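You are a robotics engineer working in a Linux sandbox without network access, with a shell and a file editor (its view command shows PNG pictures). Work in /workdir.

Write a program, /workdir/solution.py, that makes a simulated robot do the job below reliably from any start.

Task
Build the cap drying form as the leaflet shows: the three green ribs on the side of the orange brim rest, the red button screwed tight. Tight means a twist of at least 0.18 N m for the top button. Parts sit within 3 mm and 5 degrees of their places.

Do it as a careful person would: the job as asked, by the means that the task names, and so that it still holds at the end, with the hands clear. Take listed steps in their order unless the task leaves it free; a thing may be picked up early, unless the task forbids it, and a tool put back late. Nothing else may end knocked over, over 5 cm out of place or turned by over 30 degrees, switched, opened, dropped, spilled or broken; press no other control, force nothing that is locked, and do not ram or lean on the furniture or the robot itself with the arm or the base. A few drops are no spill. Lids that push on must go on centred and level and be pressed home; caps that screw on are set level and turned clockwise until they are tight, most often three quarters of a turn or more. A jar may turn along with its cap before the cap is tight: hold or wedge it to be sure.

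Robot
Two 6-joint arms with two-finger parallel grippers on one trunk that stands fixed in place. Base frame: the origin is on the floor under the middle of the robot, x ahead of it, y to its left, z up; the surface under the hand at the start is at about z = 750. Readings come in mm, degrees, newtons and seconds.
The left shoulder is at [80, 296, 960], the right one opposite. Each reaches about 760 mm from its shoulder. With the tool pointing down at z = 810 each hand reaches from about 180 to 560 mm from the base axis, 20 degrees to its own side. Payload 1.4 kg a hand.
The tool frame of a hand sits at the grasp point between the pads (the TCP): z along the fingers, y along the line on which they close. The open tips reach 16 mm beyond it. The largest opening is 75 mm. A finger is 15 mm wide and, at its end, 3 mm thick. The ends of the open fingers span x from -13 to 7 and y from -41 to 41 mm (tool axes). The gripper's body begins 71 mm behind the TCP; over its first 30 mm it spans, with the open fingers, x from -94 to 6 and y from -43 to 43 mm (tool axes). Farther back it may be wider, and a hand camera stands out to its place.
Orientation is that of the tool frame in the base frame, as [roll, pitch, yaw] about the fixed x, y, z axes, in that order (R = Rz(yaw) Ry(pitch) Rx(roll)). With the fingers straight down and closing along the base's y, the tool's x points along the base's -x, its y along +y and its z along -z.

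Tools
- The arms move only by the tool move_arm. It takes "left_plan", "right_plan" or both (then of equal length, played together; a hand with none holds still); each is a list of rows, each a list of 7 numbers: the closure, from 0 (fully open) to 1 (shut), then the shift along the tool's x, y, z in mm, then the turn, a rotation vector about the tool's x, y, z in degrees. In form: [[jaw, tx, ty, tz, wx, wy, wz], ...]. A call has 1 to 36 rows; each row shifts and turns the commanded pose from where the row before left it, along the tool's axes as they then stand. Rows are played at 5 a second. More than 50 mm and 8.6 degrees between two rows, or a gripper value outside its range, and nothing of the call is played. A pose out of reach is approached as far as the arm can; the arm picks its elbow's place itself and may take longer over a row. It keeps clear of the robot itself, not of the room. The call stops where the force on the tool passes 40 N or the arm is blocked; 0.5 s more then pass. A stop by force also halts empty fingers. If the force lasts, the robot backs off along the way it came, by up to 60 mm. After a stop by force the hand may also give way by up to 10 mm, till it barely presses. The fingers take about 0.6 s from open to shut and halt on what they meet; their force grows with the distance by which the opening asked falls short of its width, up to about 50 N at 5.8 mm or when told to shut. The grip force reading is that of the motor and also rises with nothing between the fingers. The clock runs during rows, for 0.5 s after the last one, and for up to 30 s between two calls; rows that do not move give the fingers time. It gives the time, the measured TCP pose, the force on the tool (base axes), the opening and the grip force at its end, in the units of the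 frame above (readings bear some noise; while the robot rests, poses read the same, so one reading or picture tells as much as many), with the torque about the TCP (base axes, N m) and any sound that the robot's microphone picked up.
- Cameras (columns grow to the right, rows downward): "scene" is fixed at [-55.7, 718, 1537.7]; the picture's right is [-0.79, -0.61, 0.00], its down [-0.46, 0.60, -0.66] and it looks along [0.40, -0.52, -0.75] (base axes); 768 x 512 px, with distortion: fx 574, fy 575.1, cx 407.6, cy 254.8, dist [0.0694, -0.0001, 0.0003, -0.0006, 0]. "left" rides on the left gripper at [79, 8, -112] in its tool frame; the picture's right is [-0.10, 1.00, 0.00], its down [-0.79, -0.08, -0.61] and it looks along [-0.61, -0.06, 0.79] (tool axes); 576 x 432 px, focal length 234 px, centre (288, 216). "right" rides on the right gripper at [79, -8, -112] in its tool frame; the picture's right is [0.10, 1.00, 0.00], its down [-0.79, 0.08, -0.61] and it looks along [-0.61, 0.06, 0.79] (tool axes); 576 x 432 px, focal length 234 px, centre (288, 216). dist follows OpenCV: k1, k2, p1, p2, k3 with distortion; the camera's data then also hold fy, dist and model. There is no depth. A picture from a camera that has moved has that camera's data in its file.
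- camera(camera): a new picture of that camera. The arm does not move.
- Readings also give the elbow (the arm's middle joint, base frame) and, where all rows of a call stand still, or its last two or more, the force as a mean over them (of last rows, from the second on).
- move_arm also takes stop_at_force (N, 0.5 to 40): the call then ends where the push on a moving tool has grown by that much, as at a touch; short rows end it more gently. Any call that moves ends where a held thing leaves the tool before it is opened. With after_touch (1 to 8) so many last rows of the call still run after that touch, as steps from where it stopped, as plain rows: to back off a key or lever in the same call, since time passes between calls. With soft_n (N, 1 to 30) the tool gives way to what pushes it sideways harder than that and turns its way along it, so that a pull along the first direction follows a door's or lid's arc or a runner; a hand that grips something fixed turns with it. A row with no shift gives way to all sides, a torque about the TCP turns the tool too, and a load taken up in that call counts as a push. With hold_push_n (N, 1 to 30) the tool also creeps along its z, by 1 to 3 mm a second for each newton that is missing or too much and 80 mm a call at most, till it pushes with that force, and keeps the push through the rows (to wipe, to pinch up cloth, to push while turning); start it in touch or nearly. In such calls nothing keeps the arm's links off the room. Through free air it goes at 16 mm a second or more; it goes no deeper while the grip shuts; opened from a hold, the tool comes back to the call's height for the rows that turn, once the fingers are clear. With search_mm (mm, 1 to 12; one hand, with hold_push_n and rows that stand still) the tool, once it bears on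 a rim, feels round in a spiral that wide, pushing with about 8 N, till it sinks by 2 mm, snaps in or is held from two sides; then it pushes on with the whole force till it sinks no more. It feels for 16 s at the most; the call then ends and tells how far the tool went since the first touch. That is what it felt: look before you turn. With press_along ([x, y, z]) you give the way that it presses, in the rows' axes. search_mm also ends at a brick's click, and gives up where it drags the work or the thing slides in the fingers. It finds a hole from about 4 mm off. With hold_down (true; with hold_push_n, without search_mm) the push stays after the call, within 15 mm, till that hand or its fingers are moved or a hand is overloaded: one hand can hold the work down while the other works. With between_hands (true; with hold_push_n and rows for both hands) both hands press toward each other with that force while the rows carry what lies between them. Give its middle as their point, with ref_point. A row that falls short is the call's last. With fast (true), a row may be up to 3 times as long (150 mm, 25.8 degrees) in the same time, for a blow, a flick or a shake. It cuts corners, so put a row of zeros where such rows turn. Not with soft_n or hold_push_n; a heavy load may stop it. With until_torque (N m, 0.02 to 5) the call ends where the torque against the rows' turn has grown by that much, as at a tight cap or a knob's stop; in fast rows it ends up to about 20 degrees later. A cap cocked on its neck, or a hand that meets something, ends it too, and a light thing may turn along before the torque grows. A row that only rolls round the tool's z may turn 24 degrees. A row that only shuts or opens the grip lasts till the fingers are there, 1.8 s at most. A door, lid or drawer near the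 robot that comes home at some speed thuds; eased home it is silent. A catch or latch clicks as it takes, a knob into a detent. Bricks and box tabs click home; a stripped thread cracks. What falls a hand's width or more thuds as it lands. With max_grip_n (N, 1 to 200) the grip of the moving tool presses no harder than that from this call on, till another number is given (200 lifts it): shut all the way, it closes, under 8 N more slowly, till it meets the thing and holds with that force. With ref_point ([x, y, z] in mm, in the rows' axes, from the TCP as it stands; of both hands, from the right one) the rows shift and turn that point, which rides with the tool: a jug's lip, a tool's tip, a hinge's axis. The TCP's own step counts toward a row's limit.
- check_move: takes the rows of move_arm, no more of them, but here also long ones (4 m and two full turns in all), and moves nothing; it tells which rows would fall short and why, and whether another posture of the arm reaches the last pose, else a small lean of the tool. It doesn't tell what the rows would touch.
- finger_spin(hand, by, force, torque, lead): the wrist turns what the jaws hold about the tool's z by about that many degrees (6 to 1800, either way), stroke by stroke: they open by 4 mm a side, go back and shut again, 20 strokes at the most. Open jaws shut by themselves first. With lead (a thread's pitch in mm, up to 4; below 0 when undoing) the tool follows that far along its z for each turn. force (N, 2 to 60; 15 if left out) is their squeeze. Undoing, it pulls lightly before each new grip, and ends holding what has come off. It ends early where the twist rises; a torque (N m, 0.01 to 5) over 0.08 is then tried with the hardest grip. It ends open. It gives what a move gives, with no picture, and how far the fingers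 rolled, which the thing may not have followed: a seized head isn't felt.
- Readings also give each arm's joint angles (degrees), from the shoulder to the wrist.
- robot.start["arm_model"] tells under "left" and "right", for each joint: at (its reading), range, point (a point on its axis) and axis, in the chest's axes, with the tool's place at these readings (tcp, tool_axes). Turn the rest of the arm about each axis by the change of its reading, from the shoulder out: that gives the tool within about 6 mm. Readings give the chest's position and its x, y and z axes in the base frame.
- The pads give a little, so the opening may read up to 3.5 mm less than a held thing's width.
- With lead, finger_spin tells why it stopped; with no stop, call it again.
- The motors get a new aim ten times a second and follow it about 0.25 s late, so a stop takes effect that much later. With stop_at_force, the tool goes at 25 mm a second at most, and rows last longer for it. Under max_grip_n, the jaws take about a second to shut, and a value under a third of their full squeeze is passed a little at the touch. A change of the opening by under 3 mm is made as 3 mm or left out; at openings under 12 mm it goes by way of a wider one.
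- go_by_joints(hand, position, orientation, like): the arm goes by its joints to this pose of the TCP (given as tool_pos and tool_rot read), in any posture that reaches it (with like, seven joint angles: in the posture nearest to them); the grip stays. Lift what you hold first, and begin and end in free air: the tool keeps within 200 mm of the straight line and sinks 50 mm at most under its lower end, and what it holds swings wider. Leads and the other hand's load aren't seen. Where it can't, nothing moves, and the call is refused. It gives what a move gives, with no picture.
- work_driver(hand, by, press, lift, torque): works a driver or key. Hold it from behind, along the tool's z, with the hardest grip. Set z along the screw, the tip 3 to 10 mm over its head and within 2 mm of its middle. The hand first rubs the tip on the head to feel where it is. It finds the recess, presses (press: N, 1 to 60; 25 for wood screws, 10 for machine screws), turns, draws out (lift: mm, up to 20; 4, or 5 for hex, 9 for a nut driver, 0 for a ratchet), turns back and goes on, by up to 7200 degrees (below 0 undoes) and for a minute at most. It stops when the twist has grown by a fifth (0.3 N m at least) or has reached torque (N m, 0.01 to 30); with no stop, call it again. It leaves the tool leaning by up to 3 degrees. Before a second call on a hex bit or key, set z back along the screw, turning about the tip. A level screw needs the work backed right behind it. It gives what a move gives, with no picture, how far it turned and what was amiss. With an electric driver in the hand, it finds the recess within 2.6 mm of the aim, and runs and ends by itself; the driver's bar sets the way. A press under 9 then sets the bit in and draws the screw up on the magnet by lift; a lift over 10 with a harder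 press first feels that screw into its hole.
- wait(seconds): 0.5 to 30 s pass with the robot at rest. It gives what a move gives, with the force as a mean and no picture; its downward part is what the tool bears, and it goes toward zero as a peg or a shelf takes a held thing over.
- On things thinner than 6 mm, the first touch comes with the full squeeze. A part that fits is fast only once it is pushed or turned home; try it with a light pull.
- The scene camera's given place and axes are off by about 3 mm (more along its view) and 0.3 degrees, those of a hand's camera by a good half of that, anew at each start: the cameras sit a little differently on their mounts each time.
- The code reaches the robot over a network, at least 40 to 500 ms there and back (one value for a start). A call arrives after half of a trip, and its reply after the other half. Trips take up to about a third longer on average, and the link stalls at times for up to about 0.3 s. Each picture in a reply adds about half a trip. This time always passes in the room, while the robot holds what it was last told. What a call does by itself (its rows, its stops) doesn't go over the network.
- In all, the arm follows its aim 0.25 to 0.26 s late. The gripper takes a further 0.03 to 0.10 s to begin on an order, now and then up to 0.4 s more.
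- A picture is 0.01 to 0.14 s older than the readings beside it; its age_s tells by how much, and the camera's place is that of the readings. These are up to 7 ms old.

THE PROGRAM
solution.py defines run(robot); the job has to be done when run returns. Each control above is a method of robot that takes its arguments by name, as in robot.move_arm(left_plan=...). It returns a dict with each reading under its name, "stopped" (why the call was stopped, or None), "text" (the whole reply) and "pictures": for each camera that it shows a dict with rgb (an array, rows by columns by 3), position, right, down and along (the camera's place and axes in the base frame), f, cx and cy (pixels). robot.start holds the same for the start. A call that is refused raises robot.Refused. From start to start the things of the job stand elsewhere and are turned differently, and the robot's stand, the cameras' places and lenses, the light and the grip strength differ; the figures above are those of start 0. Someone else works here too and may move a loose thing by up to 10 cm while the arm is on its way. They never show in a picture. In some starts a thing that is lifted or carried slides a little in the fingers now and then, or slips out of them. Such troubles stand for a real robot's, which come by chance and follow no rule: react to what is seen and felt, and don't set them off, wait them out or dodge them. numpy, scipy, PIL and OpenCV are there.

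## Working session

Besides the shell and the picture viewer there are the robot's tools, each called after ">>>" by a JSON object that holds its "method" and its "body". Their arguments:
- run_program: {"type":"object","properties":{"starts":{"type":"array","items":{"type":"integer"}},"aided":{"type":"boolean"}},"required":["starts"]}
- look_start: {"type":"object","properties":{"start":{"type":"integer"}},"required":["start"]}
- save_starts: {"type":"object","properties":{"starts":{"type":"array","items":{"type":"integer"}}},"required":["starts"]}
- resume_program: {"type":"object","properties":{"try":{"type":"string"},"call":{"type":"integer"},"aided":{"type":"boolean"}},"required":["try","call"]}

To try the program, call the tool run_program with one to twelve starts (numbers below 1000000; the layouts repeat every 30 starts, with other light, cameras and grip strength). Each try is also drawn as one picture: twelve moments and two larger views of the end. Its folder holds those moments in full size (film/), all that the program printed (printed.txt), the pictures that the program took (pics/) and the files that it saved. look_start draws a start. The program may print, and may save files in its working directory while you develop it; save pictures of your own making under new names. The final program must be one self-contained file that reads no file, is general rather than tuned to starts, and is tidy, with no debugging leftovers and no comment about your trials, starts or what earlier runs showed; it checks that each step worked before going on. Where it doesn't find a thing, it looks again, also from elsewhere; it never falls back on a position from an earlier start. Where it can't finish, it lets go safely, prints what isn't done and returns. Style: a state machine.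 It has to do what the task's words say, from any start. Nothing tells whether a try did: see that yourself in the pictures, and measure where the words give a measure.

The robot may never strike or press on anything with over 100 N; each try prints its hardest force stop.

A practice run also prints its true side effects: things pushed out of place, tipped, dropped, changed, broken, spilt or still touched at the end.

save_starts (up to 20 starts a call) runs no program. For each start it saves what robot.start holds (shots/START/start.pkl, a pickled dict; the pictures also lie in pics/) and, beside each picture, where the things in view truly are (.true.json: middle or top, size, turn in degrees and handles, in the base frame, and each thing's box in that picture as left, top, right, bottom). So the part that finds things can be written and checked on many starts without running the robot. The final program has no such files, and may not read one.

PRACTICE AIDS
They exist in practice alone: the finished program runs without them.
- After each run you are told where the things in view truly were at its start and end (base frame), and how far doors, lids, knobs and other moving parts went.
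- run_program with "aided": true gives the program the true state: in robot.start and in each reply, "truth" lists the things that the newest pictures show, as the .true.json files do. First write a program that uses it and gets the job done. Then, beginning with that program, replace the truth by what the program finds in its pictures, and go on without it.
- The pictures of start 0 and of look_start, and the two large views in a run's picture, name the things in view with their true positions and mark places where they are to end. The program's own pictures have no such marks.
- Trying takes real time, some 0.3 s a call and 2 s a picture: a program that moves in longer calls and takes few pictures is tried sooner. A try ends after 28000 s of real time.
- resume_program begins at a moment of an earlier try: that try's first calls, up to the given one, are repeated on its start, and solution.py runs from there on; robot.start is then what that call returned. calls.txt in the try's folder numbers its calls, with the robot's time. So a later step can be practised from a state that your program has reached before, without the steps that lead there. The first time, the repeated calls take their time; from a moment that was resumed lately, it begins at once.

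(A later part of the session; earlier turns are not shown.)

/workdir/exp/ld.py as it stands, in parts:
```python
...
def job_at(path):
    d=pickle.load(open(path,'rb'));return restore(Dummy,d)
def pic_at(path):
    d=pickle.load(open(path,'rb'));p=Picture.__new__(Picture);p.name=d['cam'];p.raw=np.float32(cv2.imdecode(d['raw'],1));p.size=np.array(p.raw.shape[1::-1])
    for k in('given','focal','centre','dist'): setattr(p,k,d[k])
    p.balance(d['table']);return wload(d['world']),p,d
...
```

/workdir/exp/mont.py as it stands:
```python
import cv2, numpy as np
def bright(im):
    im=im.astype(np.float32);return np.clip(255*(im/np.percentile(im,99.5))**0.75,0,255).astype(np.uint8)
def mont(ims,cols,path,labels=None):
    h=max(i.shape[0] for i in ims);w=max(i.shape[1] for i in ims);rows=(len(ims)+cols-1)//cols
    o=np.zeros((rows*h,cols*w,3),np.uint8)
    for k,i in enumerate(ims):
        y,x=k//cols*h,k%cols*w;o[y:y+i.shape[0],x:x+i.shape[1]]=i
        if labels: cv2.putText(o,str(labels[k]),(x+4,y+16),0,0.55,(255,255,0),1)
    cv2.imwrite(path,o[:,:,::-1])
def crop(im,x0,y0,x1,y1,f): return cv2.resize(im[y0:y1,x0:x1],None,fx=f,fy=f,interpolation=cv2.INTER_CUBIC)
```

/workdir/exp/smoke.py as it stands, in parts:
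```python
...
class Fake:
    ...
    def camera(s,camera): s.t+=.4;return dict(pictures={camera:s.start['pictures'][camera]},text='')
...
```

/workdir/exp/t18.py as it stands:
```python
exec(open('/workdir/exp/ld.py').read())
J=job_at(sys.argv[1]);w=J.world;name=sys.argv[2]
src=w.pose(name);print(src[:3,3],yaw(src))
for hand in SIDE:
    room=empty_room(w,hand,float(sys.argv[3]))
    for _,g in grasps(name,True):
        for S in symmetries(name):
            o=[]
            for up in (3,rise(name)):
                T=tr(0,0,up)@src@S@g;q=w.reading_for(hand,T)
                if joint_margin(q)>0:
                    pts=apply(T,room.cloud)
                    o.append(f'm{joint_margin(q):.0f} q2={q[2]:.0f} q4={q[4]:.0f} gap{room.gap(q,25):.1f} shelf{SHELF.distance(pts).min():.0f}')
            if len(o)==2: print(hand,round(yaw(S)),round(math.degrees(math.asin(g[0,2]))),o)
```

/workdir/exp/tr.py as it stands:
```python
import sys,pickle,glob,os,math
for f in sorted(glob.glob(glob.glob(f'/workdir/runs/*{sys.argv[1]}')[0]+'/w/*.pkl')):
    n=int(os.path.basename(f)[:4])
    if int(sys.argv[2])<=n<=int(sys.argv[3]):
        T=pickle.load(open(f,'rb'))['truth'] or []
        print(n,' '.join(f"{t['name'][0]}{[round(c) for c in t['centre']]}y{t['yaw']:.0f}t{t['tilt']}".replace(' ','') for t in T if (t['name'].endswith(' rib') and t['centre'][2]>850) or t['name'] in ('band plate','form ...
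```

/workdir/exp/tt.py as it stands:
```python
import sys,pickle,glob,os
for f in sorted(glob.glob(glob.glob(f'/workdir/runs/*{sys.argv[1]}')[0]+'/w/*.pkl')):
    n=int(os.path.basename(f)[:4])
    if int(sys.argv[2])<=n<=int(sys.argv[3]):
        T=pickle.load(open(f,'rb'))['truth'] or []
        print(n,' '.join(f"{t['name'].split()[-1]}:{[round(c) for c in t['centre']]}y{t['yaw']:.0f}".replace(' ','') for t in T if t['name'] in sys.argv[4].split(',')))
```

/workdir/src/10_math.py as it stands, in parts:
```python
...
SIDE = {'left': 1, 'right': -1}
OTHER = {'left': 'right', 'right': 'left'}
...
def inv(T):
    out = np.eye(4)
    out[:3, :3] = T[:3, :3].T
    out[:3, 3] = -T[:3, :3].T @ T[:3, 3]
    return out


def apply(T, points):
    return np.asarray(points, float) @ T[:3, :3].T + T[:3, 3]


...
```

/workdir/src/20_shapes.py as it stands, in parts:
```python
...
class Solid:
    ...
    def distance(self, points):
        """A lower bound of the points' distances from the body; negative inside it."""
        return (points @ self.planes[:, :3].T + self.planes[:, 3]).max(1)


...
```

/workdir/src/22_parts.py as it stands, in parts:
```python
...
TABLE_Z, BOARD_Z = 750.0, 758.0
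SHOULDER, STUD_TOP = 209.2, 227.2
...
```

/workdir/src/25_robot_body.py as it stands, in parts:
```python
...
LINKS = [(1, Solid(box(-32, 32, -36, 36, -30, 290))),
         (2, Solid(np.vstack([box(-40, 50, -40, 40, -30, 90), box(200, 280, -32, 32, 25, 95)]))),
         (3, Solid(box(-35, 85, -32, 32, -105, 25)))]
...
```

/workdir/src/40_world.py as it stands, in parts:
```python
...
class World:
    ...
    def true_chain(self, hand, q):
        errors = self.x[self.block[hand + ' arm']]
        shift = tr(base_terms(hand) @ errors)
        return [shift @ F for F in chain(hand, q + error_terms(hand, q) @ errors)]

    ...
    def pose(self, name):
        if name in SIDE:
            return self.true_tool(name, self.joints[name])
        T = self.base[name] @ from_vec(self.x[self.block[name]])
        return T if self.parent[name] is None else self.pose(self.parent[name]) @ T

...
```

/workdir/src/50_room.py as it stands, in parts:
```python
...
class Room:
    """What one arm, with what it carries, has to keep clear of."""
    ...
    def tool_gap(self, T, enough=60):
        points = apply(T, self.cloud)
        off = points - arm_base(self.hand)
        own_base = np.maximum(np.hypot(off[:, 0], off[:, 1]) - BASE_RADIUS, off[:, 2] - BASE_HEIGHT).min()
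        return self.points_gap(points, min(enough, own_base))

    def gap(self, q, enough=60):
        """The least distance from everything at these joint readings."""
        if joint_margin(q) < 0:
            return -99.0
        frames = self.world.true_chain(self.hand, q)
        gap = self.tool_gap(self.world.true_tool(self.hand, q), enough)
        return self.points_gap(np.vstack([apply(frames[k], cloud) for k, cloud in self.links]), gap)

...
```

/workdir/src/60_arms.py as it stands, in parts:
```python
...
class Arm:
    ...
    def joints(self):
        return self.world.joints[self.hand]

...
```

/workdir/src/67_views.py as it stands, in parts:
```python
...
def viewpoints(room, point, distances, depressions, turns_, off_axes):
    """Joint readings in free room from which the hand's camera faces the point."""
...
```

```bash
cd /workdir; cat exp/lg.py | head -20; grep -E "STATE (survey|plan|pick|take|recover)|TROUBLE|found|TEXT" runs/018_start59/log.txt | awk '$1<300' | cut -c1-150
```

```text
import sys,re
run,a,b=sys.argv[1],int(sys.argv[2]),int(sys.argv[3]);pat=sys.argv[4] if len(sys.argv)>4 else ''
import glob
for l in open(glob.glob(f'/workdir/runs/*{run}/log.txt')[0]):
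    m=re.match(r'\s*(\d+)\s+(\d+) (.*)',l)
    if not m:
        if not pat: print(l.rstrip()[:150])
        continue
    if a<=int(m[1])<=b and re.search(pat,l):
        t=re.sub(r'\s+',' ',m[3]);t=re.sub(r'<(run|[a-z_]*exec|<module>|main|_[a-z_]*)\b\S*','',t).replace('[ ','[').replace(' ]',']')
        t=re.sub(r'tcp\[(-?\d+)\. (-?\d+)\. (-?\d+)\.\]',r'@\1,\2,\3',t)
        if 'L' not in sys.argv[5:]: t=re.sub(r' lag\[[^\]]*\]','',t)
        t=re.sub(r'-?\d+\.\d\d+(?=[ \]])',lambda x:f'{float(x[0]):.1f}',t) if 'L' not in sys.argv[5:] and 'see' not in t else t
        print(m[1],t[:230])
   2     2   TEXT go_by_joints None 
   4     4   TEXT go_by_joints None 
   6    14 === STATE survey  cpu1
   8    20   found board 0.79 [ 359. -123.  750.] -93
   8    20   found sleeve 0.79 [465. -52. 758.] 0
   8    20   found disc 0.91 [ 500. -171.  758.] 0
   8    20   found collar 0.77 [ 520. -102.  758.] 0
   8    20   found button 0.93 [399. -76. 758.] 0
  10    26   found foot 0.80 [398. 114. 750.] 74
  13    39   found plate 0.89 [432. 348. 758.] 0
  84   252 TROUBLE not found: brim
  84   252 === STATE recover  cpu32
  84   252 === STATE survey  cpu33
 156   465   found brim 0.68 [185. 296. 754.] -4
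 159   480 === STATE plan  cpu62
 159   480 === STATE take_post  cpu62
 177   520 === STATE plan foot left tilt35 lift0 slotNone cost11.6 cpu64
 177   520 === STATE pick sleeve right tilt62 lift0 slotNone cost7.3 cpu66
 218   629 === STATE plan sleeve right tilt62 lift0 slotNone cost7.3 cpu69
 218   629 TROUBLE no way to bring the brim part to its place
 218   629 === STATE recover  cpu69
 219   634 === STATE survey  cpu69
 223   651 === STATE plan  cpu71
 223   651 TROUBLE no way to bring the brim part to its place
 223   651 === STATE recover  cpu71
 223   651 === STATE survey  cpu71
 225   655 === STATE plan  cpu71
 225   655 TROUBLE no way to bring the brim part to its place
 225   655 === STATE recover  cpu71
 225   655 === STATE survey  cpu71
 227   658 === STATE plan  cpu72
 227   658 TROUBLE no way to bring the brim part to its place
 227   658 === STATE recover  cpu72
 227   658 === STATE survey  cpu72
 229   662 === STATE plan  cpu73
 229   662 TROUBLE no way to bring the brim part to its place
 229   662 === STATE recover  cpu73
 229   662 === STATE survey  cpu73
 231   666 === STATE plan  cpu74
 231   666 === STATE pick brim left tilt32 lift0 slotNone cost7.5 cpu74
 250   722 === STATE plan brim left tilt32 lift0 slotNone cost7.5 cpu75
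 250   722 === STATE pick brim right tilt48 lift45 slotNone cost9.8 cpu75
 293   829 === STATE plan brim right tilt48 lift45 slotNone cost9.8 cpu79
 293   829 === STATE pick collar right tilt54 lift23 slotNone cost9.6 cpu80
```

View /workdir/runs/018_start59/film.png

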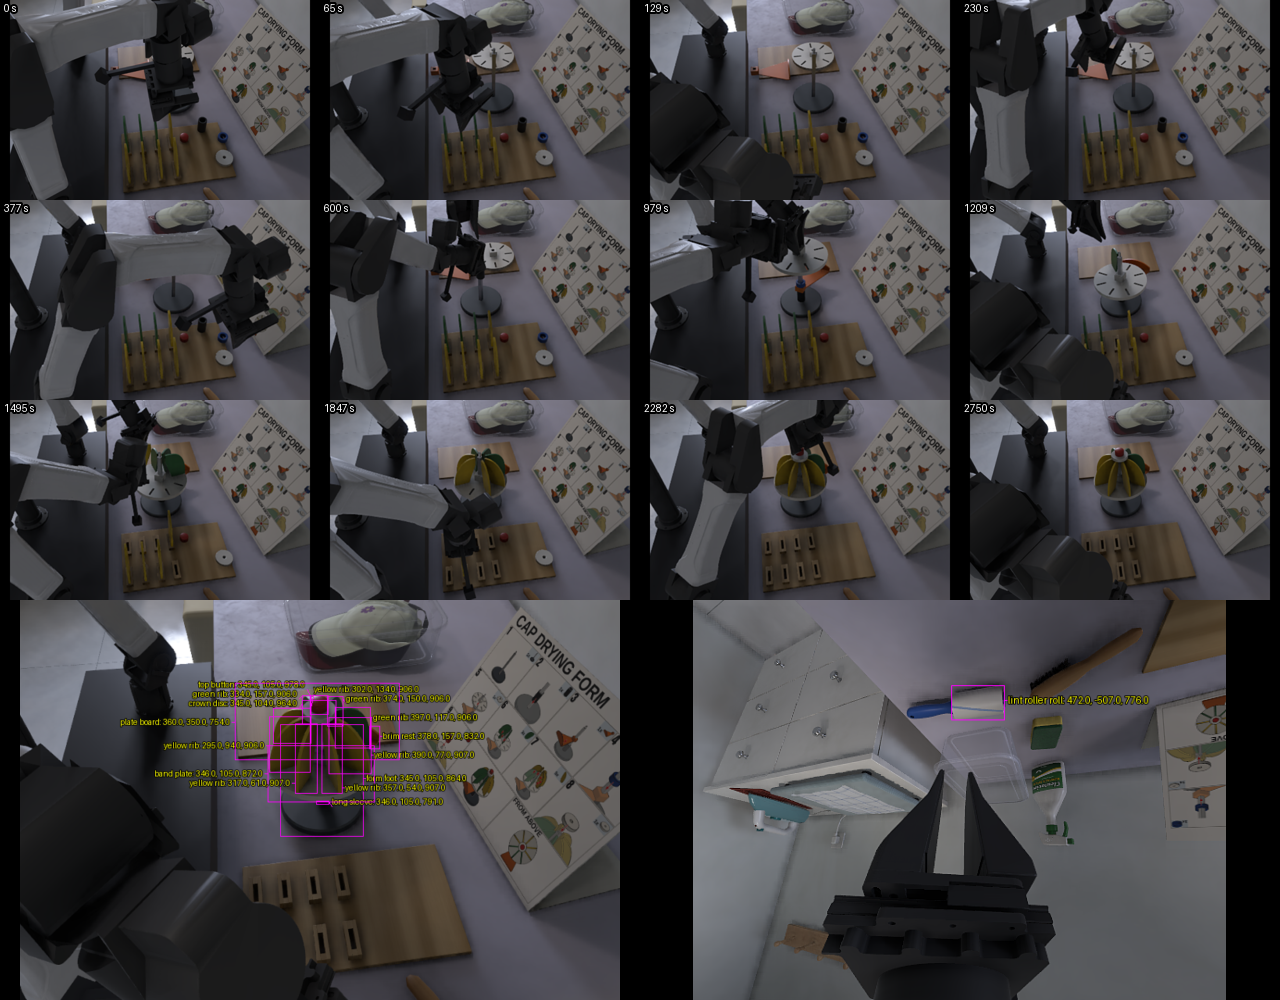

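```bash
cd /workdir && export OMP_NUM_THREADS=1 OPENBLAS_NUM_THREADS=1; cat exp/mo.py; python3 exp/lg.py 018_start59 6 60 ' survey n| see' | awk '/ survey n/{print}' | cut -c1-60 | tr '\n' ';'; ls runs/018_start59/w | head -30 | tr '\n' ' '; ls runs/018_start59/pics | head -8
```

```text
import sys,glob,cv2;sys.path.insert(0,'/workdir/exp')
from mont import *
# mo.py run scale x0,y0,x1,y1|- cols calls...
run,f,box,cols=sys.argv[1],float(sys.argv[2]),sys.argv[3],int(sys.argv[4]);d=glob.glob(f'/workdir/runs/*{run}')[0];ims=[]
for c in sys.argv[5:]:
    im=cv2.imread(f'{d}/ov/{int(c):04d}.jpg')[:,:,::-1]
    if box!='-': x0,y0,x1,y1=map(int,box.split(','));im=im[2*y0:2*y1,2*x0:2*x1]
    ims.append(cv2.resize(im,None,fx=f/2,fy=f/2,interpolation=cv2.INTER_AREA))
mont(ims,cols,'/workdir/v/m.png',sys.argv[5:])
0010.pkl 0013.pkl 0015.pkl 0017.pkl 0020.pkl 0022.pkl 0024.pkl 0026.pkl 0029.pkl 0032.pkl 0034.pkl 0036.pkl 0039.pkl 0041.pkl 0043.pkl 0046.pkl 0048.pkl 0050.pkl 0052.pkl 0055.pkl 0058.pkl 0060.pkl 0062.pkl 0065.pkl 0067.pkl 0069.pkl 0072.pkl 0074.pkl 0076.pkl 0078.pkl 000_left.json
000_left.png
000_right.json
000_right.png
000_scene.json
000_scene.png
010_right.json
010_right.png
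```

```bash
cd /workdir && export OMP_NUM_THREADS=1 OPENBLAS_NUM_THREADS=1; python3 exp/mo.py 018_start59 0.6 - 4 13 15 17 20 22 24 26 29 32 34 36 156
```

```text
(no output)
```

View /workdir/v/m.png

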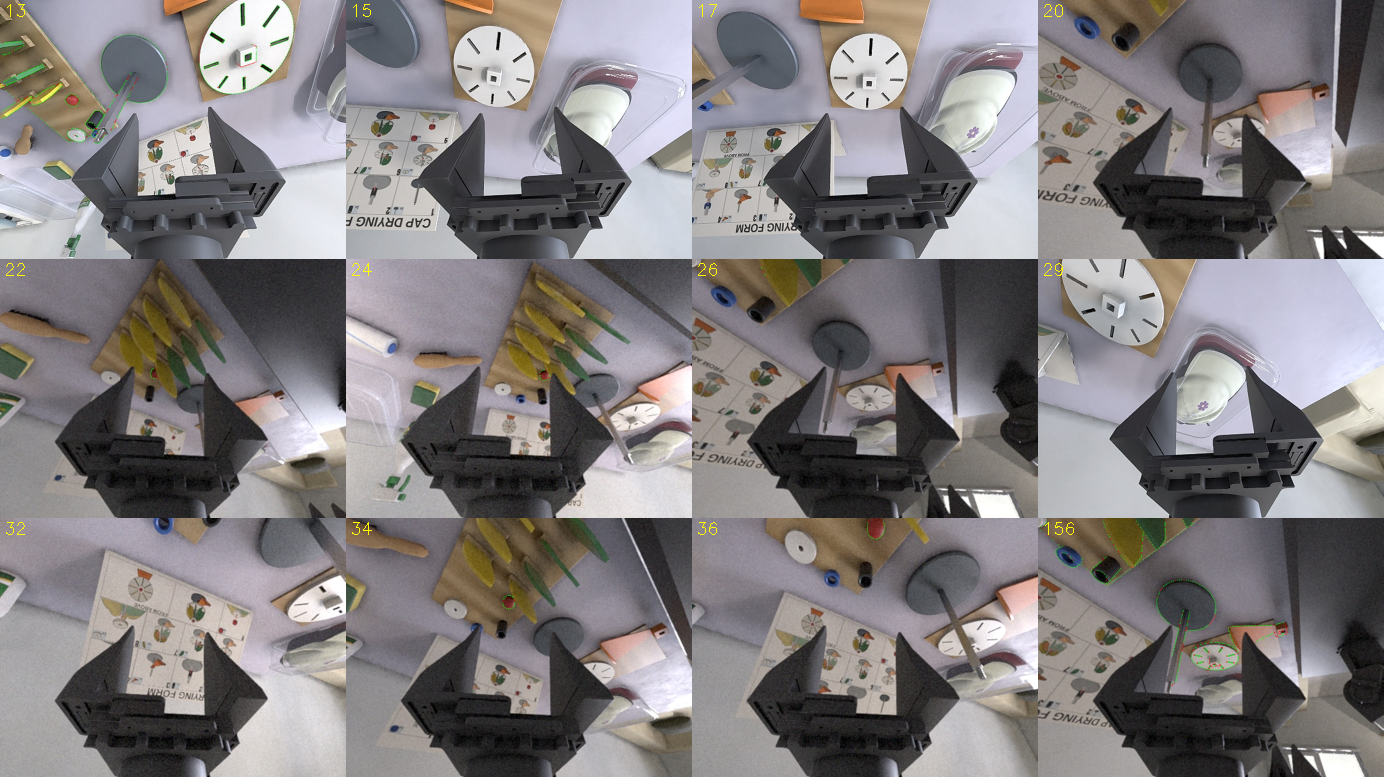

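```bash
cd /workdir && export OMP_NUM_THREADS=1 OPENBLAS_NUM_THREADS=1; for n in 0218 0225; do python3 exp/t18.py runs/018_start59/st/$n.pkl brim 59.4 | grep -E "^\[|left -?0 -(16|24|32)"; done; cat > exp/t21.py <<'E'
exec(open('/workdir/exp/ld.py').read())
J=job_at(sys.argv[1]);w=J.world
for pt in [(184,284),(240,330),(240,470),(200,550),(260,200),(230,0),(230,-150),(230,-300),(330,110),(340,-200)]:
  for hand in SIDE:
    room=Room(w,hand,ignore=[OTHER[hand]]);o=[]
    for d,dep,t in itertools.product((360,410,460,510,300),(66,56,76,46,86,96),(0,25,-25,60,-60,90,-90)):
        for q in viewpoints(room,np.r_[pt,BOARD_Z],(d,),(dep,),(t,),(20,)): o.append((d,dep,t))
    print(pt,hand,len(o),o[:5])
E
python3 exp/t21.py runs/018_start59/st/0159.pkl
```

```text
[180.75 284.61 761.68] -2.475916456023285
left 0 -32 ['m42 q2=133 q4=90 gap8.8 shelf17', 'm34 q2=133 q4=90 gap6.0 shelf6']
left 0 -24 ['m35 q2=140 q4=90 gap9.5 shelf15', 'm37 q2=138 q4=90 gap5.5 shelf6']
left 0 -16 ['m28 q2=147 q4=90 gap-13.8 shelf13', 'm31 q2=144 q4=90 gap-13.8 shelf5']
[181.61 283.9  761.63] -2.5045002376230348
left 0 -32 ['m42 q2=133 q4=90 gap8.8 shelf18', 'm34 q2=132 q4=90 gap6.9 shelf7']
left 0 -24 ['m35 q2=140 q4=90 gap10.1 shelf16', 'm37 q2=138 q4=90 gap6.4 shelf6']
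left 0 -16 ['m29 q2=146 q4=90 gap-13.4 shelf14', 'm31 q2=144 q4=90 gap-13.4 shelf6']
(184, 284) left 4 [(300, 96, 0), (300, 96, 25), (300, 96, -25), (300, 96, 60)]
(184, 284) right 4 [(360, 46, 25), (410, 46, 25), (460, 46, 25), (510, 46, 25)]
(240, 330) left 36 [(360, 66, 60), (360, 66, 90), (360, 66, -90), (360, 76, 60), (360, 76, -60)]
(240, 330) right 2 [(410, 46, 25), (460, 46, 25)]
(240, 470) left 44 [(360, 66, 25), (360, 66, 60), (360, 66, 90), (360, 56, 60), (360, 56, 90)]
(240, 470) right 0 []
(200, 550) left 36 [(360, 66, 25), (360, 66, 60), (360, 66, 90), (360, 56, 25), (360, 56, 60)]
(200, 550) right 0 []
(260, 200) left 40 [(360, 66, -60), (360, 66, 90), (360, 66, -90), (360, 56, -60), (360, 76, 0)]
(260, 200) right 12 [(360, 56, 0), (360, 56, 25), (360, 46, 25), (410, 56, 0), (410, 56, 25)]
(230, 0) left 38 [(360, 66, -25), (360, 66, -60), (360, 66, -90), (360, 56, -25), (360, 56, -60)]
(230, 0) right 27 [(360, 66, 25), (360, 66, 60), (360, 66, 90), (360, 56, 25), (360, 56, 60)]
(230, -150) left 17 [(360, 56, -25), (360, 56, -60), (360, 46, -25), (360, 46, -60), (410, 56, -25)]
(230, -150) right 31 [(360, 66, 60), (360, 66, 90), (360, 56, 60), (360, 76, 25), (360, 76, 60)]
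(230, -300) left 5 [(360, 46, -25), (410, 46, -25), (460, 46, -25), (510, 46, -25), (300, 46, -25)]
(230, -300) right 22 [(360, 66, -90), (360, 76, -60), (360, 76, -90), (300, 66, 90), (300, 66, -90)]
(330, 110) left 29 [(360, 66, 0), (360, 66, 25), (360, 66, -25), (360, 66, 60), (360, 66, 90)]
(330, 110) right 15 [(360, 56, 0), (360, 56, 25), (360, 46, 0), (360, 46, 25), (360, 46, 60)]
(340, -200) left 11 [(360, 56, 0), (360, 56, -25), (360, 46, 0), (360, 46, -25), (410, 56, 0)]
(340, -200) right 48 [(360, 66, 0), (360, 66, 25), (360, 66, -25), (360, 66, 60), (360, 66, -60)]
```

```bash
cd /workdir && python3 exp/lg.py 018_start36 88 112 | cut -c1-170; python3 exp/tt.py 018_start36 10 110 'brim rest' | tail -8; echo; python3 exp/lg.py 018_start36 462 486 | cut -c1-170
```

```text
88 see r sight<pick brim:0.82/3.3/152 
89 r slide<pick n13 @326,225,811 F[-0.6 -1.8 1.5] w59.1 
90 see r sight<pick brim:0.79/1.0/138 
91 r slide<pick n15 @327,234,815 F[0. -0.2 2.6] w59.1 
92 see r pick brim:0.78/1.7/150 
93 r slide<pick n12 @327,235,815 F[-0.6 -0.1 2.9] w59.1 
94 see r pick brim:0.66/2.9/148 
95 r jaws<close_on n2 @327,235,816 F[-0.8 0.6 2.7] w0.0 
95 TROUBLE the brim is not where it was
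95 === STATE recover brim right tilt48 lift45 slotNone cost11.5 cpu17
96 r jaws<clear n2 @327,235,816 F[-1. 1. 1.8] w20.0 
96 === STATE survey brim right tilt48 lift45 slotNone cost11.5 cpu17
98 r travel<park n48 @249,-427,1030 F[0. 0.6 -0.2] w20.0 
99 l travel<overlook n22 @267,266,985 F[0. -0.1 0.1] w43.7 
100 see l check_things<survey board:0.83/0.9/32 
100 see l check_things<survey plate:0.81/0.7/156 
100 see l check_things<survey brim:0.83/0.8/144 
100 see l check_things<survey foot:0.83/0.6/137 
100 see l check_things<survey disc:- 
100 see l check_things<survey collar:0.92/0.4/33 
100 see l check_things<survey button:- 
100 === STATE plan brim right tilt48 lift45 slotNone cost11.5 cpu18
100 === STATE pick brim left tilt36 lift66 slotNone cost11.6 cpu19
101 l jaws<pick n2 @267,266,984 F[-0.3 -0.1 -0.3] w59.6 
103 l travel<pick n38 @323,227,819 F[-0.2 -0.1 0.3] w59.6 
104 see l sight<pick brim:0.86/1.6/97 
105 l slide<pick n13 @325,229,801 F[-0.1 0.3 -0.1] w59.6 
106 see l sight<pick brim:0.88/0.7/101 
107 l slide<pick n13 @324,229,782 F[2. -0.1 0.3] w59.6 
108 see l pick brim:0.87/0.4/101 
109 l jaws<close_on n2 @324,229,782 F[1.9 0.4 0.4] w29.2 
110 l slide<pick n16 @321,229,811 F[-0.2 0.1 -1.6] w29.2 
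110 === STATE carry brim left tilt36 lift66 slotNone cost11.6 cpu19
111 see l carry brim:0.88/0.7/88 
112 l travel<carry n26 @311,62,1018 F[0.1 0.4 -1.] w29.2 rel[2.3 -0.5 178.7 0.1 -0.2 0.1] 
112 === STATE align brim left tilt36 lift66 slotNone cost11.6 cpu19
88 rest:[315,283,775]y-171
90 rest:[315,283,775]y-171
92 rest:[315,283,775]y-171
94 rest:[315,283,775]y-171
100 rest:[315,283,775]y-171
104 rest:[315,283,775]y-171
106 rest:[315,283,775]y-171
108 rest:[315,283,775]y-171

462 r withdraw<release n16 @335,81,967 F[0.3 0.4 0.5] w16.1 rel[0. -0. -0. 0. -0. 0.] 
462 === STATE verify yellow 5 right tilt20 lift0 slot2 cost11.7 cpu62
463 see r verify plate:0.65/0.6/127 yellow 5:0.73/1.8/30 rel[-0.08 -1.53 -1.04 -0.79 -0.89 -1.14] doubt 0.95
465 r travel<observe n38 @371,32,1022 F[0.4 -0.2 0.5] w16.1 rel[-0.1 -1.5 -1.0 -0.8 -0.9 -1.1] 
466 see r verify plate:0.75/1.6/122 yellow 5:0.79/1.5/50 rel[-0.09 -1.41 -0.34 -0.67 -0.67 -1.17] doubt 0.69
466 === STATE plan yellow 5 right tilt20 lift0 slot2 cost11.7 cpu63
466 === STATE pick yellow 2 right tilt10 lift0 slot0 cost10.9 cpu64
467 r jaws<pick n2 @371,31,1021 F[0.5 0.8 0.5] w28.1 
469 r travel<pick n64 @268,-222,875 F[0.5 0.1 -1.] w28.1 
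470 see r sight<pick yellow 2:0.81/3.0/58 
471 r slide<pick n14 @267,-222,852 F[0.2 0.5 0.2] w28.1 
472 see r sight<pick yellow 2:0.35/3.5/60 
472 TROUBLE the yellow 2 is not where it was
472 === STATE recover yellow 2 right tilt10 lift0 slot0 cost10.9 cpu64
473 r withdraw<clear n16 @266,-234,894 F[0.6 0.9 0.3] w28.1 
473 === STATE survey yellow 2 right tilt10 lift0 slot0 cost10.9 cpu64
474 r travel<overlook n32 @250,-219,990 F[-0.6 0.2 0.5] w28.1 
475 see r check_things<survey board:0.88/1.9/85 
475 see r check_things<survey foot:0.80/1.5/129 
475 see r check_things<survey disc:- 
475 see r check_things<survey button:- 
475 see r check_things<survey yellow 2:0.83/2.2/62 
475 === STATE plan yellow 2 right tilt10 lift0 slot0 cost10.9 cpu65
475 === STATE pick yellow 3 right tilt10 lift0 slot0 cost10.9 cpu66
476 r jaws<pick n2 @250,-218,990 F[-1.1 -0.2 -1.1] w28.1 
478 r travel<pick n37 @313,-223,874 F[-0.1 -0.3 0.1] w28.1 
479 see r sight<pick yellow 3:0.89/1.1/59 
480 r slide<pick n14 @311,-222,852 F[-0.7 -0.2 0.4] w28.1 
481 see r sight<pick yellow 3:0.77/1.3/60 
482 r slide<pick n14 @313,-221,831 F[0.7 -1.1 -0.7] w28.1 
483 see r pick yellow 3:0.83/0.9/64 
484 r jaws<close_on n2 @313,-222,832 F[-0.1 -0.4 0.4] w5.1 
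485 r slide<pick n16 @311,-223,862 F[-1.1 -0.4 0.1] w5.1 
485 === STATE carry yellow 3 right tilt10 lift0 slot0 cost10.9 cpu66
486 see r carry yellow 3:0.92/1.3/41 
```

```bash
cd /workdir && python3 exp/lg.py 018_start36 80 96 'r ' L | cut -c1-190; python3 exp/tt.py 018_start36 60 110 'form foot' | tail -8; sed -n 85,96p runs/018_start36/calls.txt | cut -c1-200; python3 exp/mo.py 018_start36 0.8 - 3 88 90 94 470 472 475
```

```text
85 r jaws<pick n2 @251,-425,1042 lag[-0. 0.03 -0.03 0.07 0.02 -0.] F[-0.2 -0.3 -0.4] w59.1 
87 r travel<pick n48 @325,222,823 lag[0.01 0.49 -0.1 0.31 0.22 -0.] F[-0.2 -1.3 0.2] w59.1 
88 see r sight<pick brim:0.82/3.3/152 
89 r slide<pick n13 @326,225,811 lag[-0.24 0.75 0.9 -0.39 -0.38 0.03] F[-0.6 -1.8 1.5] w59.1 
90 see r sight<pick brim:0.79/1.0/138 
91 r slide<pick n15 @327,234,815 lag[-0.36 2.66 1.35 -0.12 0.3 0.07] F[0. -0.2 2.6] w59.1 
92 see r pick brim:0.78/1.7/150 
93 r slide<pick n12 @327,235,815 lag[-0.63 2.7 1.35 0.02 -0.05 0.09] F[-0.6 -0.1 2.9] w59.1 
94 see r pick brim:0.66/2.9/148 
95 r jaws<close_on n2 @327,235,816 lag[-0.43 1.92 0.94 0.2 -0.05 -0.09] F[-0.8 0.6 2.7] w0.0 
95 === STATE recover brim right tilt48 lift45 slotNone cost11.5 cpu17
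96 r jaws<clear n2 @327,235,816 lag[-0.43 1.91 0.94 0.21 -0.05 -0.09] F[-1. 1. 1.8] w20.0 
88 foot:[314,57,864]y47
90 foot:[314,57,864]y47
92 foot:[314,57,864]y47
94 foot:[314,57,864]y47
100 foot:[314,57,864]y47
104 foot:[314,57,864]y47
106 foot:[314,57,864]y47
108 foot:[314,57,864]y47
85 241.3 s move_arm
86 249.3 s move_arm
87 252.4 s move_arm
88 252.6 s camera
89 256.1 s move_arm
90 256.2 s camera
91 260.1 s move_arm
92 260.2 s camera
93 263.5 s move_arm
94 263.7 s camera
95 265.3 s move_arm
96 266.6 s move_arm
```

View /workdir/v/m.png

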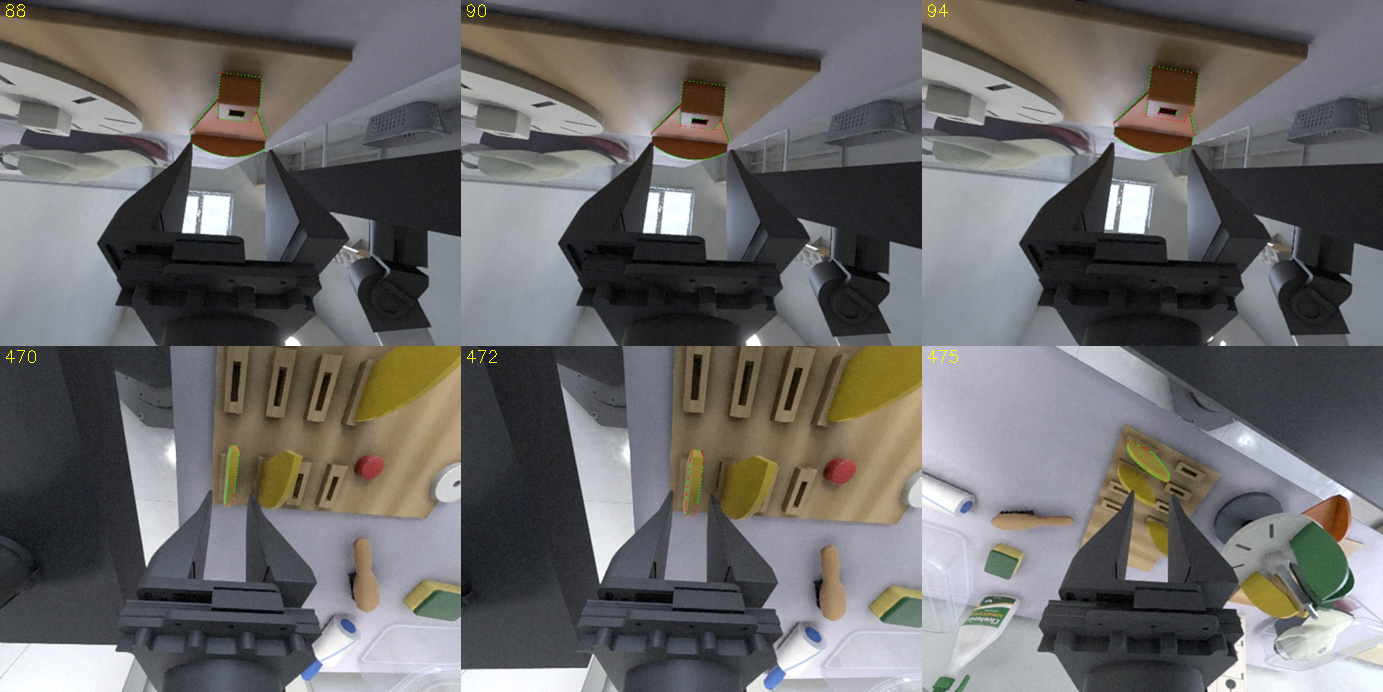

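```bash
cd /workdir && export OMP_NUM_THREADS=1 OPENBLAS_NUM_THREADS=1; cat > exp/t22.py <<'E'
exec(open('/workdir/exp/ld.py').read())
w,p,d=pic_at('runs/018_start36/w/0094.pkl');q=w.joints['right'];print(q)
fr=w.true_chain('right',q)
for k,F in enumerate(fr): print(k,F[:3,3].round())
print(w.pose('foot')[:3,3])
top=apply(w.pose('foot'),[0,0,STUD_TOP])
for k,s in LINKS: print(k,apply(inv(fr[k]),top).round(),s.distance(apply(inv(fr[k]),[top])))
for k in (4,5,6): print(k,apply(inv(fr[k]),top).round())
room=Room(w,'right');print(room.gap(q),room.tool_gap(fr[-1]))
E
python3 exp/t22.py; cp solution.py /tmp/sol_keep.py; cat > solution.py <<'E'
def run(robot):
    robot.camera(camera='scene'); robot.camera(camera='left')
E
```

```text
[ 57.57  52.2   77.4    3.59  58.59 -29.18]
0 [  69. -297.  960.]
1 [  79. -280.  960.]
2 [ 191. -102. 1120.]
3 [ 312.   88. 1007.]
4 [339. 132. 954.]
5 [339. 132. 954.]
6 [328. 234. 816.]
[314.38  57.6  749.98]
1 [236. -19. 338.] [203.5]
2 [246. -19.  21.] [-4.39]
3 [-38. -19.  -5.] [3.38]
4 [-38.  19.  69.]
5 [-24.  36.  69.]
6 [ -20.   36. -236.]
12.713849430402945 19.5529029500334
```

>>> {"method": "resume_program", "body": {"try": "018_start36", "call": 94, "aided": true}}

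```text
start 36: the program ran to its end; ended at 264 s after 2 calls; force stops 0; side effects: form foot is still touched; picture: runs/019_start36/film.png
truly, at the start (base frame, mm): form foot middle [521.0, 74.0, 864.0], turned 90.0 degrees; long sleeve middle [472.0, -143.0, 783.0], turned -76.0 degrees; brim rest middle [315.0, 283.0, 775.0], turned -171.0 degrees; short collar middle [579.0, -97.0, 764.0], turned -57.0 degrees; band plate middle [504.0, 316.0, 776.0], turned -7.0 degrees; crown disc middle [569.0, -213.0, 763.0], turned -157.0 degrees; green rib middle [268.0, -119.0, 811.0], turned -90.0 degrees; green rib middle [313.0, -119.0, 811.0], turned -90.0 degrees; green rib middle [358.0, -119.0, 811.0], turned -90.0 degrees; yellow rib middle [403.0, -119.0, 811.0], turned -90.0 degrees; yellow rib middle [268.0, -219.0, 811.0], turned -90.0 degrees; yellow rib middle [313.0, -219.0, 811.0], turned -90.0 degrees; yellow rib middle [358.0, -219.0, 811.0], turned -90.0 degrees; yellow rib middle [403.0, -219.0, 811.0], turned -90.0 degrees; top button middle [443.0, -202.0, 767.0], turned 68.0 degrees; rib board middle [410.0, -170.0, 760.0], turned -90.0 degrees
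truly, at the end (base frame, mm): form foot middle [314.0, 57.0, 864.0], turned 47.0 degrees; long sleeve middle [315.0, 56.0, 791.0], turned -18.0 degrees; brim rest middle [315.0, 283.0, 775.0], turned -171.0 degrees; short collar middle [579.0, -97.0, 764.0], turned -57.0 degrees; band plate middle [504.0, 316.0, 776.0], turned -7.0 degrees; crown disc middle [569.0, -213.0, 763.0], turned -157.0 degrees; green rib middle [268.0, -119.0, 811.0], turned -90.0 degrees; green rib middle [313.0, -119.0, 811.0], turned -90.0 degrees; green rib middle [358.0, -119.0, 811.0], turned -90.0 degrees; yellow rib middle [403.0, -119.0, 811.0], turned -90.0 degrees; yellow rib middle [268.0, -219.0, 811.0], turned -90.0 degrees; yellow rib middle [313.0, -219.0, 811.0], turned -90.0 degrees; yellow rib middle [358.0, -219.0, 811.0], turned -90.0 degrees; yellow rib middle [403.0, -219.0, 811.0], turned -90.0 degrees; top button middle [443.0, -202.0, 767.0], turned 68.0 degrees; plate board middle [414.0, 297.0, 754.0], turned -81.0 degrees
```

```bash
cd /workdir && export OMP_NUM_THREADS=1 OPENBLAS_NUM_THREADS=1; grep -n -A14 "def cloud" src/20_shapes.py; python3 exp/lg.py 018_start41 262 310 | cut -c1-175; python3 exp/tr.py 018_start41 255 310 | tail -22 | cut -c1-150
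```

```text
59:    def cloud(self, step):
60-        """Points all over the surface, about a step apart."""
61-        points = [self.corners]
62-        for a, b, c in self.facets:
63-            n = int(max(map(np.linalg.norm, (b - a, c - a, c - b))) * 2 / step) + 1
64-            i, j = np.triu_indices(n + 1)
65-            points.append(a + np.outer(i, b - a) / n + np.outer(j - i, c - a) / n)
66-        points = np.vstack(points)
67-        return points[np.union1d(np.unique(points // step, axis=0, return_index=True)[1], range(len(self.corners)))]
68-
69-    def distance(self, points):
70-        """A lower bound of the points' distances from the body; negative inside it."""
71-        return (points @ self.planes[:, :3].T + self.planes[:, 3]).max(1)
72-
73-
262 l slide<hover n15 @344,222,942 F[0.1 0.1 -0.1] w5.0 rel[0.2 -1.1 17.3 -0.2 0.1 0.1] 
263 see l watch<hover plate:0.87/1.1/313 green 3:0.70/0.6/81 rel[0.41 -1.38 17.22 -0.29 0.07 0.29] doubt 0.35
264 see r watch<hover plate:0.78/0.7/248 green 3:0.75/0.6/83 rel[0.65 -1.38 17.35 -0.29 -0.11 0.27] doubt 0.24
265 l slide<hover n10 @344,221,941 F[0.7 -0.3 -0.8] w5.0 rel[-0.6 -0.7 16.5 -0.1 0.1 -0.] 
266 see l watch<hover plate:0.87/1.1/324 green 3:0.72/0.5/81 rel[-1.07 -0.52 16.58 -0.15 0.23 0.01] doubt 0.29
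267 see r watch<hover plate:0.79/0.6/248 green 3:0.70/0.6/83 rel[-0.88 -0.5 16.61 -0.15 0.19 -0.] doubt 0.22
268 l slide<hover n10 @344,221,940 F[-0.1 -0.7 -1.3] w5.0 rel[-1.1 -0.4 15.9 -0.2 0.1 -0.1] 
269 see l watch<hover plate:0.87/0.5/322 green 3:0.73/0.6/81 rel[-1.29 -0.32 15.88 -0.23 0.16 -0.1] doubt 0.28
270 see r watch<hover plate:0.75/0.4/248 green 3:0.71/0.4/84 rel[-1.28 -0.3 15.78 -0.23 0.18 -0.11] doubt 0.21
270 === STATE insert green 3 left tilt30 lift0 slot3 cost8.0 cpu39
271 l press<insert n13 @343,222,931 F[0.3 -0.5 -0.6] w5.0 rel[0.4 0.1 6.2 0.1 -0.1 -0.1] 
272 l press<insert n12 @343,222,925 F[0.4 0.2 0.1] w5.0 rel[0.3 0.9 0.7 0.2 -0.0 -0.0] 
272 === STATE lower green 3 left tilt30 lift0 slot3 cost8.0 cpu39
273 l press<lower n12 @343,221,925 F[-0.2 0.4 1.7] w5.0 rel[-1.1 1.0 0.2 -0.0 0.4 0.1] 
273 === STATE release green 3 left tilt30 lift0 slot3 cost8.0 cpu39
274 r travel<park n33 @257,-431,1048 F[-0.4 -1.1 -0.1] w15.8 rel[-1.1 1.0 0.1 -0.0 0.3 0.1] 
275 l release n10 @343,221,925 F[-0.5 -0.2 0.9] w5.0 rel[-0.9 0.9 0.3 -0.1 0.3 0.1] 
276 l jaws<release n2 @343,221,925 F[1.3 -0.9 0.1] w15.8 rel[-0.9 0.9 0.3 -0.0 0.4 0.2] 
277 l withdraw<release n16 @331,251,953 F[1. -0.1 0.5] w15.8 rel[0. -0. -0. -0. -0. 0.] 
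277 === STATE verify green 3 left tilt30 lift0 slot3 cost8.0 cpu39
278 see l verify plate:0.70/2.2/281 green 3:0.83/2.3/87 rel[-0.04 0.92 -0.26 -0.06 -0.01 -0.5] doubt 0.96
280 l travel<observe n46 @302,192,982 F[0. 1.4 -0.2] w15.8 rel[-0.0 0.9 -0.3 -0.1 -0.0 -0.5] 
281 see l verify plate:0.55/1.8/142 green 3:0.88/1.7/92 rel[0.57 0.92 -2.09 -0.11 0.4 -0.5] doubt 0.33
281 TROUBLE the green 3 is not fully down
281 === STATE recover green 3 left tilt30 lift0 slot3 cost8.0 cpu40
281 === STATE survey green 3 left tilt30 lift0 slot3 cost8.0 cpu40
282 l travel<overlook n31 @272,196,970 F[-0.8 0.2 -0.9] w15.8 rel[0.6 0.9 -2.1 -0.1 0.4 -0.5] 
283 see l check_things<survey board:0.74/1.8/54 rel[0.57 0.93 -2.11 -0.12 0.4 -0.5] doubt 0.33
283 see l check_things<survey foot:0.84/0.5/81 rel[0.57 0.93 -2.11 -0.12 0.4 -0.5] doubt 0.33
283 see l check_things<survey disc:- rel[0.57 0.93 -2.11 -0.12 0.4 -0.5] doubt 0.33
283 see l check_things<survey button:- rel[0.57 0.93 -2.11 -0.12 0.4 -0.5] doubt 0.33
283 === STATE plan green 3 left tilt30 lift0 slot3 cost8.0 cpu41
283 === STATE pick green 3 left tilt20 lift0 slot3 cost12.0 cpu41
284 l jaws<pick n2 @272,196,970 F[0.1 0.4 -0.8] w28.1 rel[0.6 0.9 -2.1 -0.1 0.4 -0.5] 
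285 l travel<pick n30 @344,217,980 F[0. -0.3 0.1] w28.1 rel[0.6 0.9 -2.1 -0.1 0.4 -0.5] 
286 see l sight<pick plate:0.76/2.4/315 green 3:0.78/1.4/90 rel[0.51 0.38 -2.1 0.09 0.38 -1.21] doubt 0.79
287 l slide<pick n14 @345,216,961 F[-1.3 0. 0.8] w28.1 rel[0.5 0.4 -2.1 0.1 0.4 -1.2] 
288 see l sight<pick plate:0.80/1.8/304 green 3:0.78/1.7/90 rel[0.68 0.17 -2.07 0.03 0.36 -1.01] doubt 0.74
289 l slide<pick n14 @345,217,939 F[-0.1 -0.4 -0.6] w28.1 rel[0.7 0.2 -2.1 0.0 0.4 -1.0] 
290 see l pick green 3:0.86/1.0/92 rel[0.85 0.09 -2.03 -0.02 0.35 -0.94] doubt 0.70
291 l jaws<close_on n2 @345,217,939 F[-0.5 0. 1.5] w5.0 rel[0.8 0.1 -2.0 -0.0 0.3 -0.9] 
291 === STATE lower green 3 left tilt20 lift0 slot3 cost12.0 cpu41
292 l press<lower n11 @345,216,939 F[-0.7 -0.3 -0.7] w5.0 rel[0.2 0.5 -2.1 0.1 0.1 0.1] 
292 === STATE release green 3 left tilt20 lift0 slot3 cost12.0 cpu41
293 l release n10 @345,216,939 F[-0.3 0. 1.] w5.0 rel[0.4 0.1 -1.9 -0.1 0.1 0.2] 
294 l jaws<release n2 @345,216,939 F[0.1 -0.4 -0.1] w15.8 rel[0.3 0.2 -1.9 -0.1 0.1 0.2] 
295 l withdraw<release n16 @340,231,978 F[0.6 -0.1 0.4] w15.8 rel[0. 0. -0. -0. -0. 0.] 
295 === STATE verify green 3 left tilt20 lift0 slot3 cost12.0 cpu41
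296 see l verify plate:0.83/1.7/302 green 3:0.83/1.4/88 rel[-0.1 0.52 -0.9 0.39 0.27 -0.4] doubt 0.64
298 l travel<observe n47 @302,193,980 F[0.6 0. 0.] w15.8 rel[-0.1 0.5 -0.9 0.4 0.3 -0.4] 
299 see l verify plate:0.76/2.4/148 green 3:0.89/1.1/113 rel[0.39 0.5 -0.05 0.41 -0.59 -0.38] doubt 0.30
299 === STATE plan green 3 left tilt20 lift0 slot3 cost12.0 cpu42
299 === STATE pick green 2 left tilt10 lift0 slot2 cost7.8 cpu43
300 l jaws<pick n2 @302,192,980 F[0.4 0.2 0.3] w28.1 
302 l travel<pick n43 @360,-27,873 F[-0.9 0.6 0.2] w28.1 
303 see l sight<pick green 2:0.91/1.8/68 
304 l slide<pick n14 @358,-29,853 F[-1.1 -0.1 0.7] w28.1 
305 see l sight<pick green 2:0.89/1.0/75 
306 l slide<pick n14 @358,-27,832 F[0.7 -0.7 -0.2] w28.1 
307 see l pick green 2:0.85/2.2/83 
308 l slide<pick n10 @359,-27,831 F[0.3 0.1 0.5] w28.1 
309 see l pick green 2:0.84/1.8/84 
310 l jaws<close_on n2 @359,-27,830 F[-0.3 0. 0.1] w5.0 
255 f[362,168,864]y-115t0 b[362,168,872]y-116t1 g[312,150,936]y-161t0
258 f[362,168,864]y-115t0 b[362,168,872]y-116t1 g[339,232,941]y111t0
260 f[362,168,864]y-115t0 b[362,168,872]y-116t1 g[339,232,941]y111t0
261 f[362,168,864]y-115t0 b[362,168,872]y-116t1 g[339,232,941]y111t0
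263 f[362,168,864]y-115t0 b[362,168,872]y-116t1 g[346,219,922]y109t0
264 f[362,168,864]y-115t0 b[362,168,872]y-116t1 g[346,219,922]y109t0
266 f[362,168,864]y-115t0 b[362,168,872]y-116t1 g[346,218,922]y109t1
267 f[362,168,864]y-115t0 b[362,168,872]y-116t1 g[346,218,922]y109t1
269 f[362,168,864]y-115t0 b[362,168,872]y-116t1 g[345,217,921]y109t1
270 f[362,168,864]y-115t0 b[362,168,872]y-116t1 g[345,217,921]y109t1
278 f[362,168,864]y-115t0 b[362,168,872]y-115t2 g[344,218,905]y109t2
281 f[362,168,864]y-115t0 b[362,168,872]y-115t2 g[344,218,905]y109t2
283 f[362,168,864]y-115t0 b[362,168,872]y-115t2 g[344,218,905]y109t2
286 f[362,168,864]y-115t0 b[362,168,872]y-115t2 g[344,218,905]y109t2
288 f[362,168,864]y-115t0 b[362,168,872]y-115t2 g[344,218,905]y109t2
290 f[362,168,864]y-115t0 b[362,168,872]y-115t2 g[344,218,905]y109t2
296 f[362,168,864]y-115t0 b[362,168,872]y-115t2 g[344,218,905]y110t2
299 f[362,168,864]y-115t0 b[362,168,872]y-115t2 g[344,218,905]y110t2
303 f[362,168,864]y-115t0 b[362,168,872]y-115t2 g[344,218,905]y110t2
305 f[362,168,864]y-115t0 b[362,168,872]y-115t2 g[344,218,905]y110t2
307 f[362,168,864]y-115t0 b[362,168,872]y-115t2 g[344,218,905]y110t2
309 f[362,168,864]y-115t0 b[362,168,872]y-115t2 g[344,218,905]y110t2
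```

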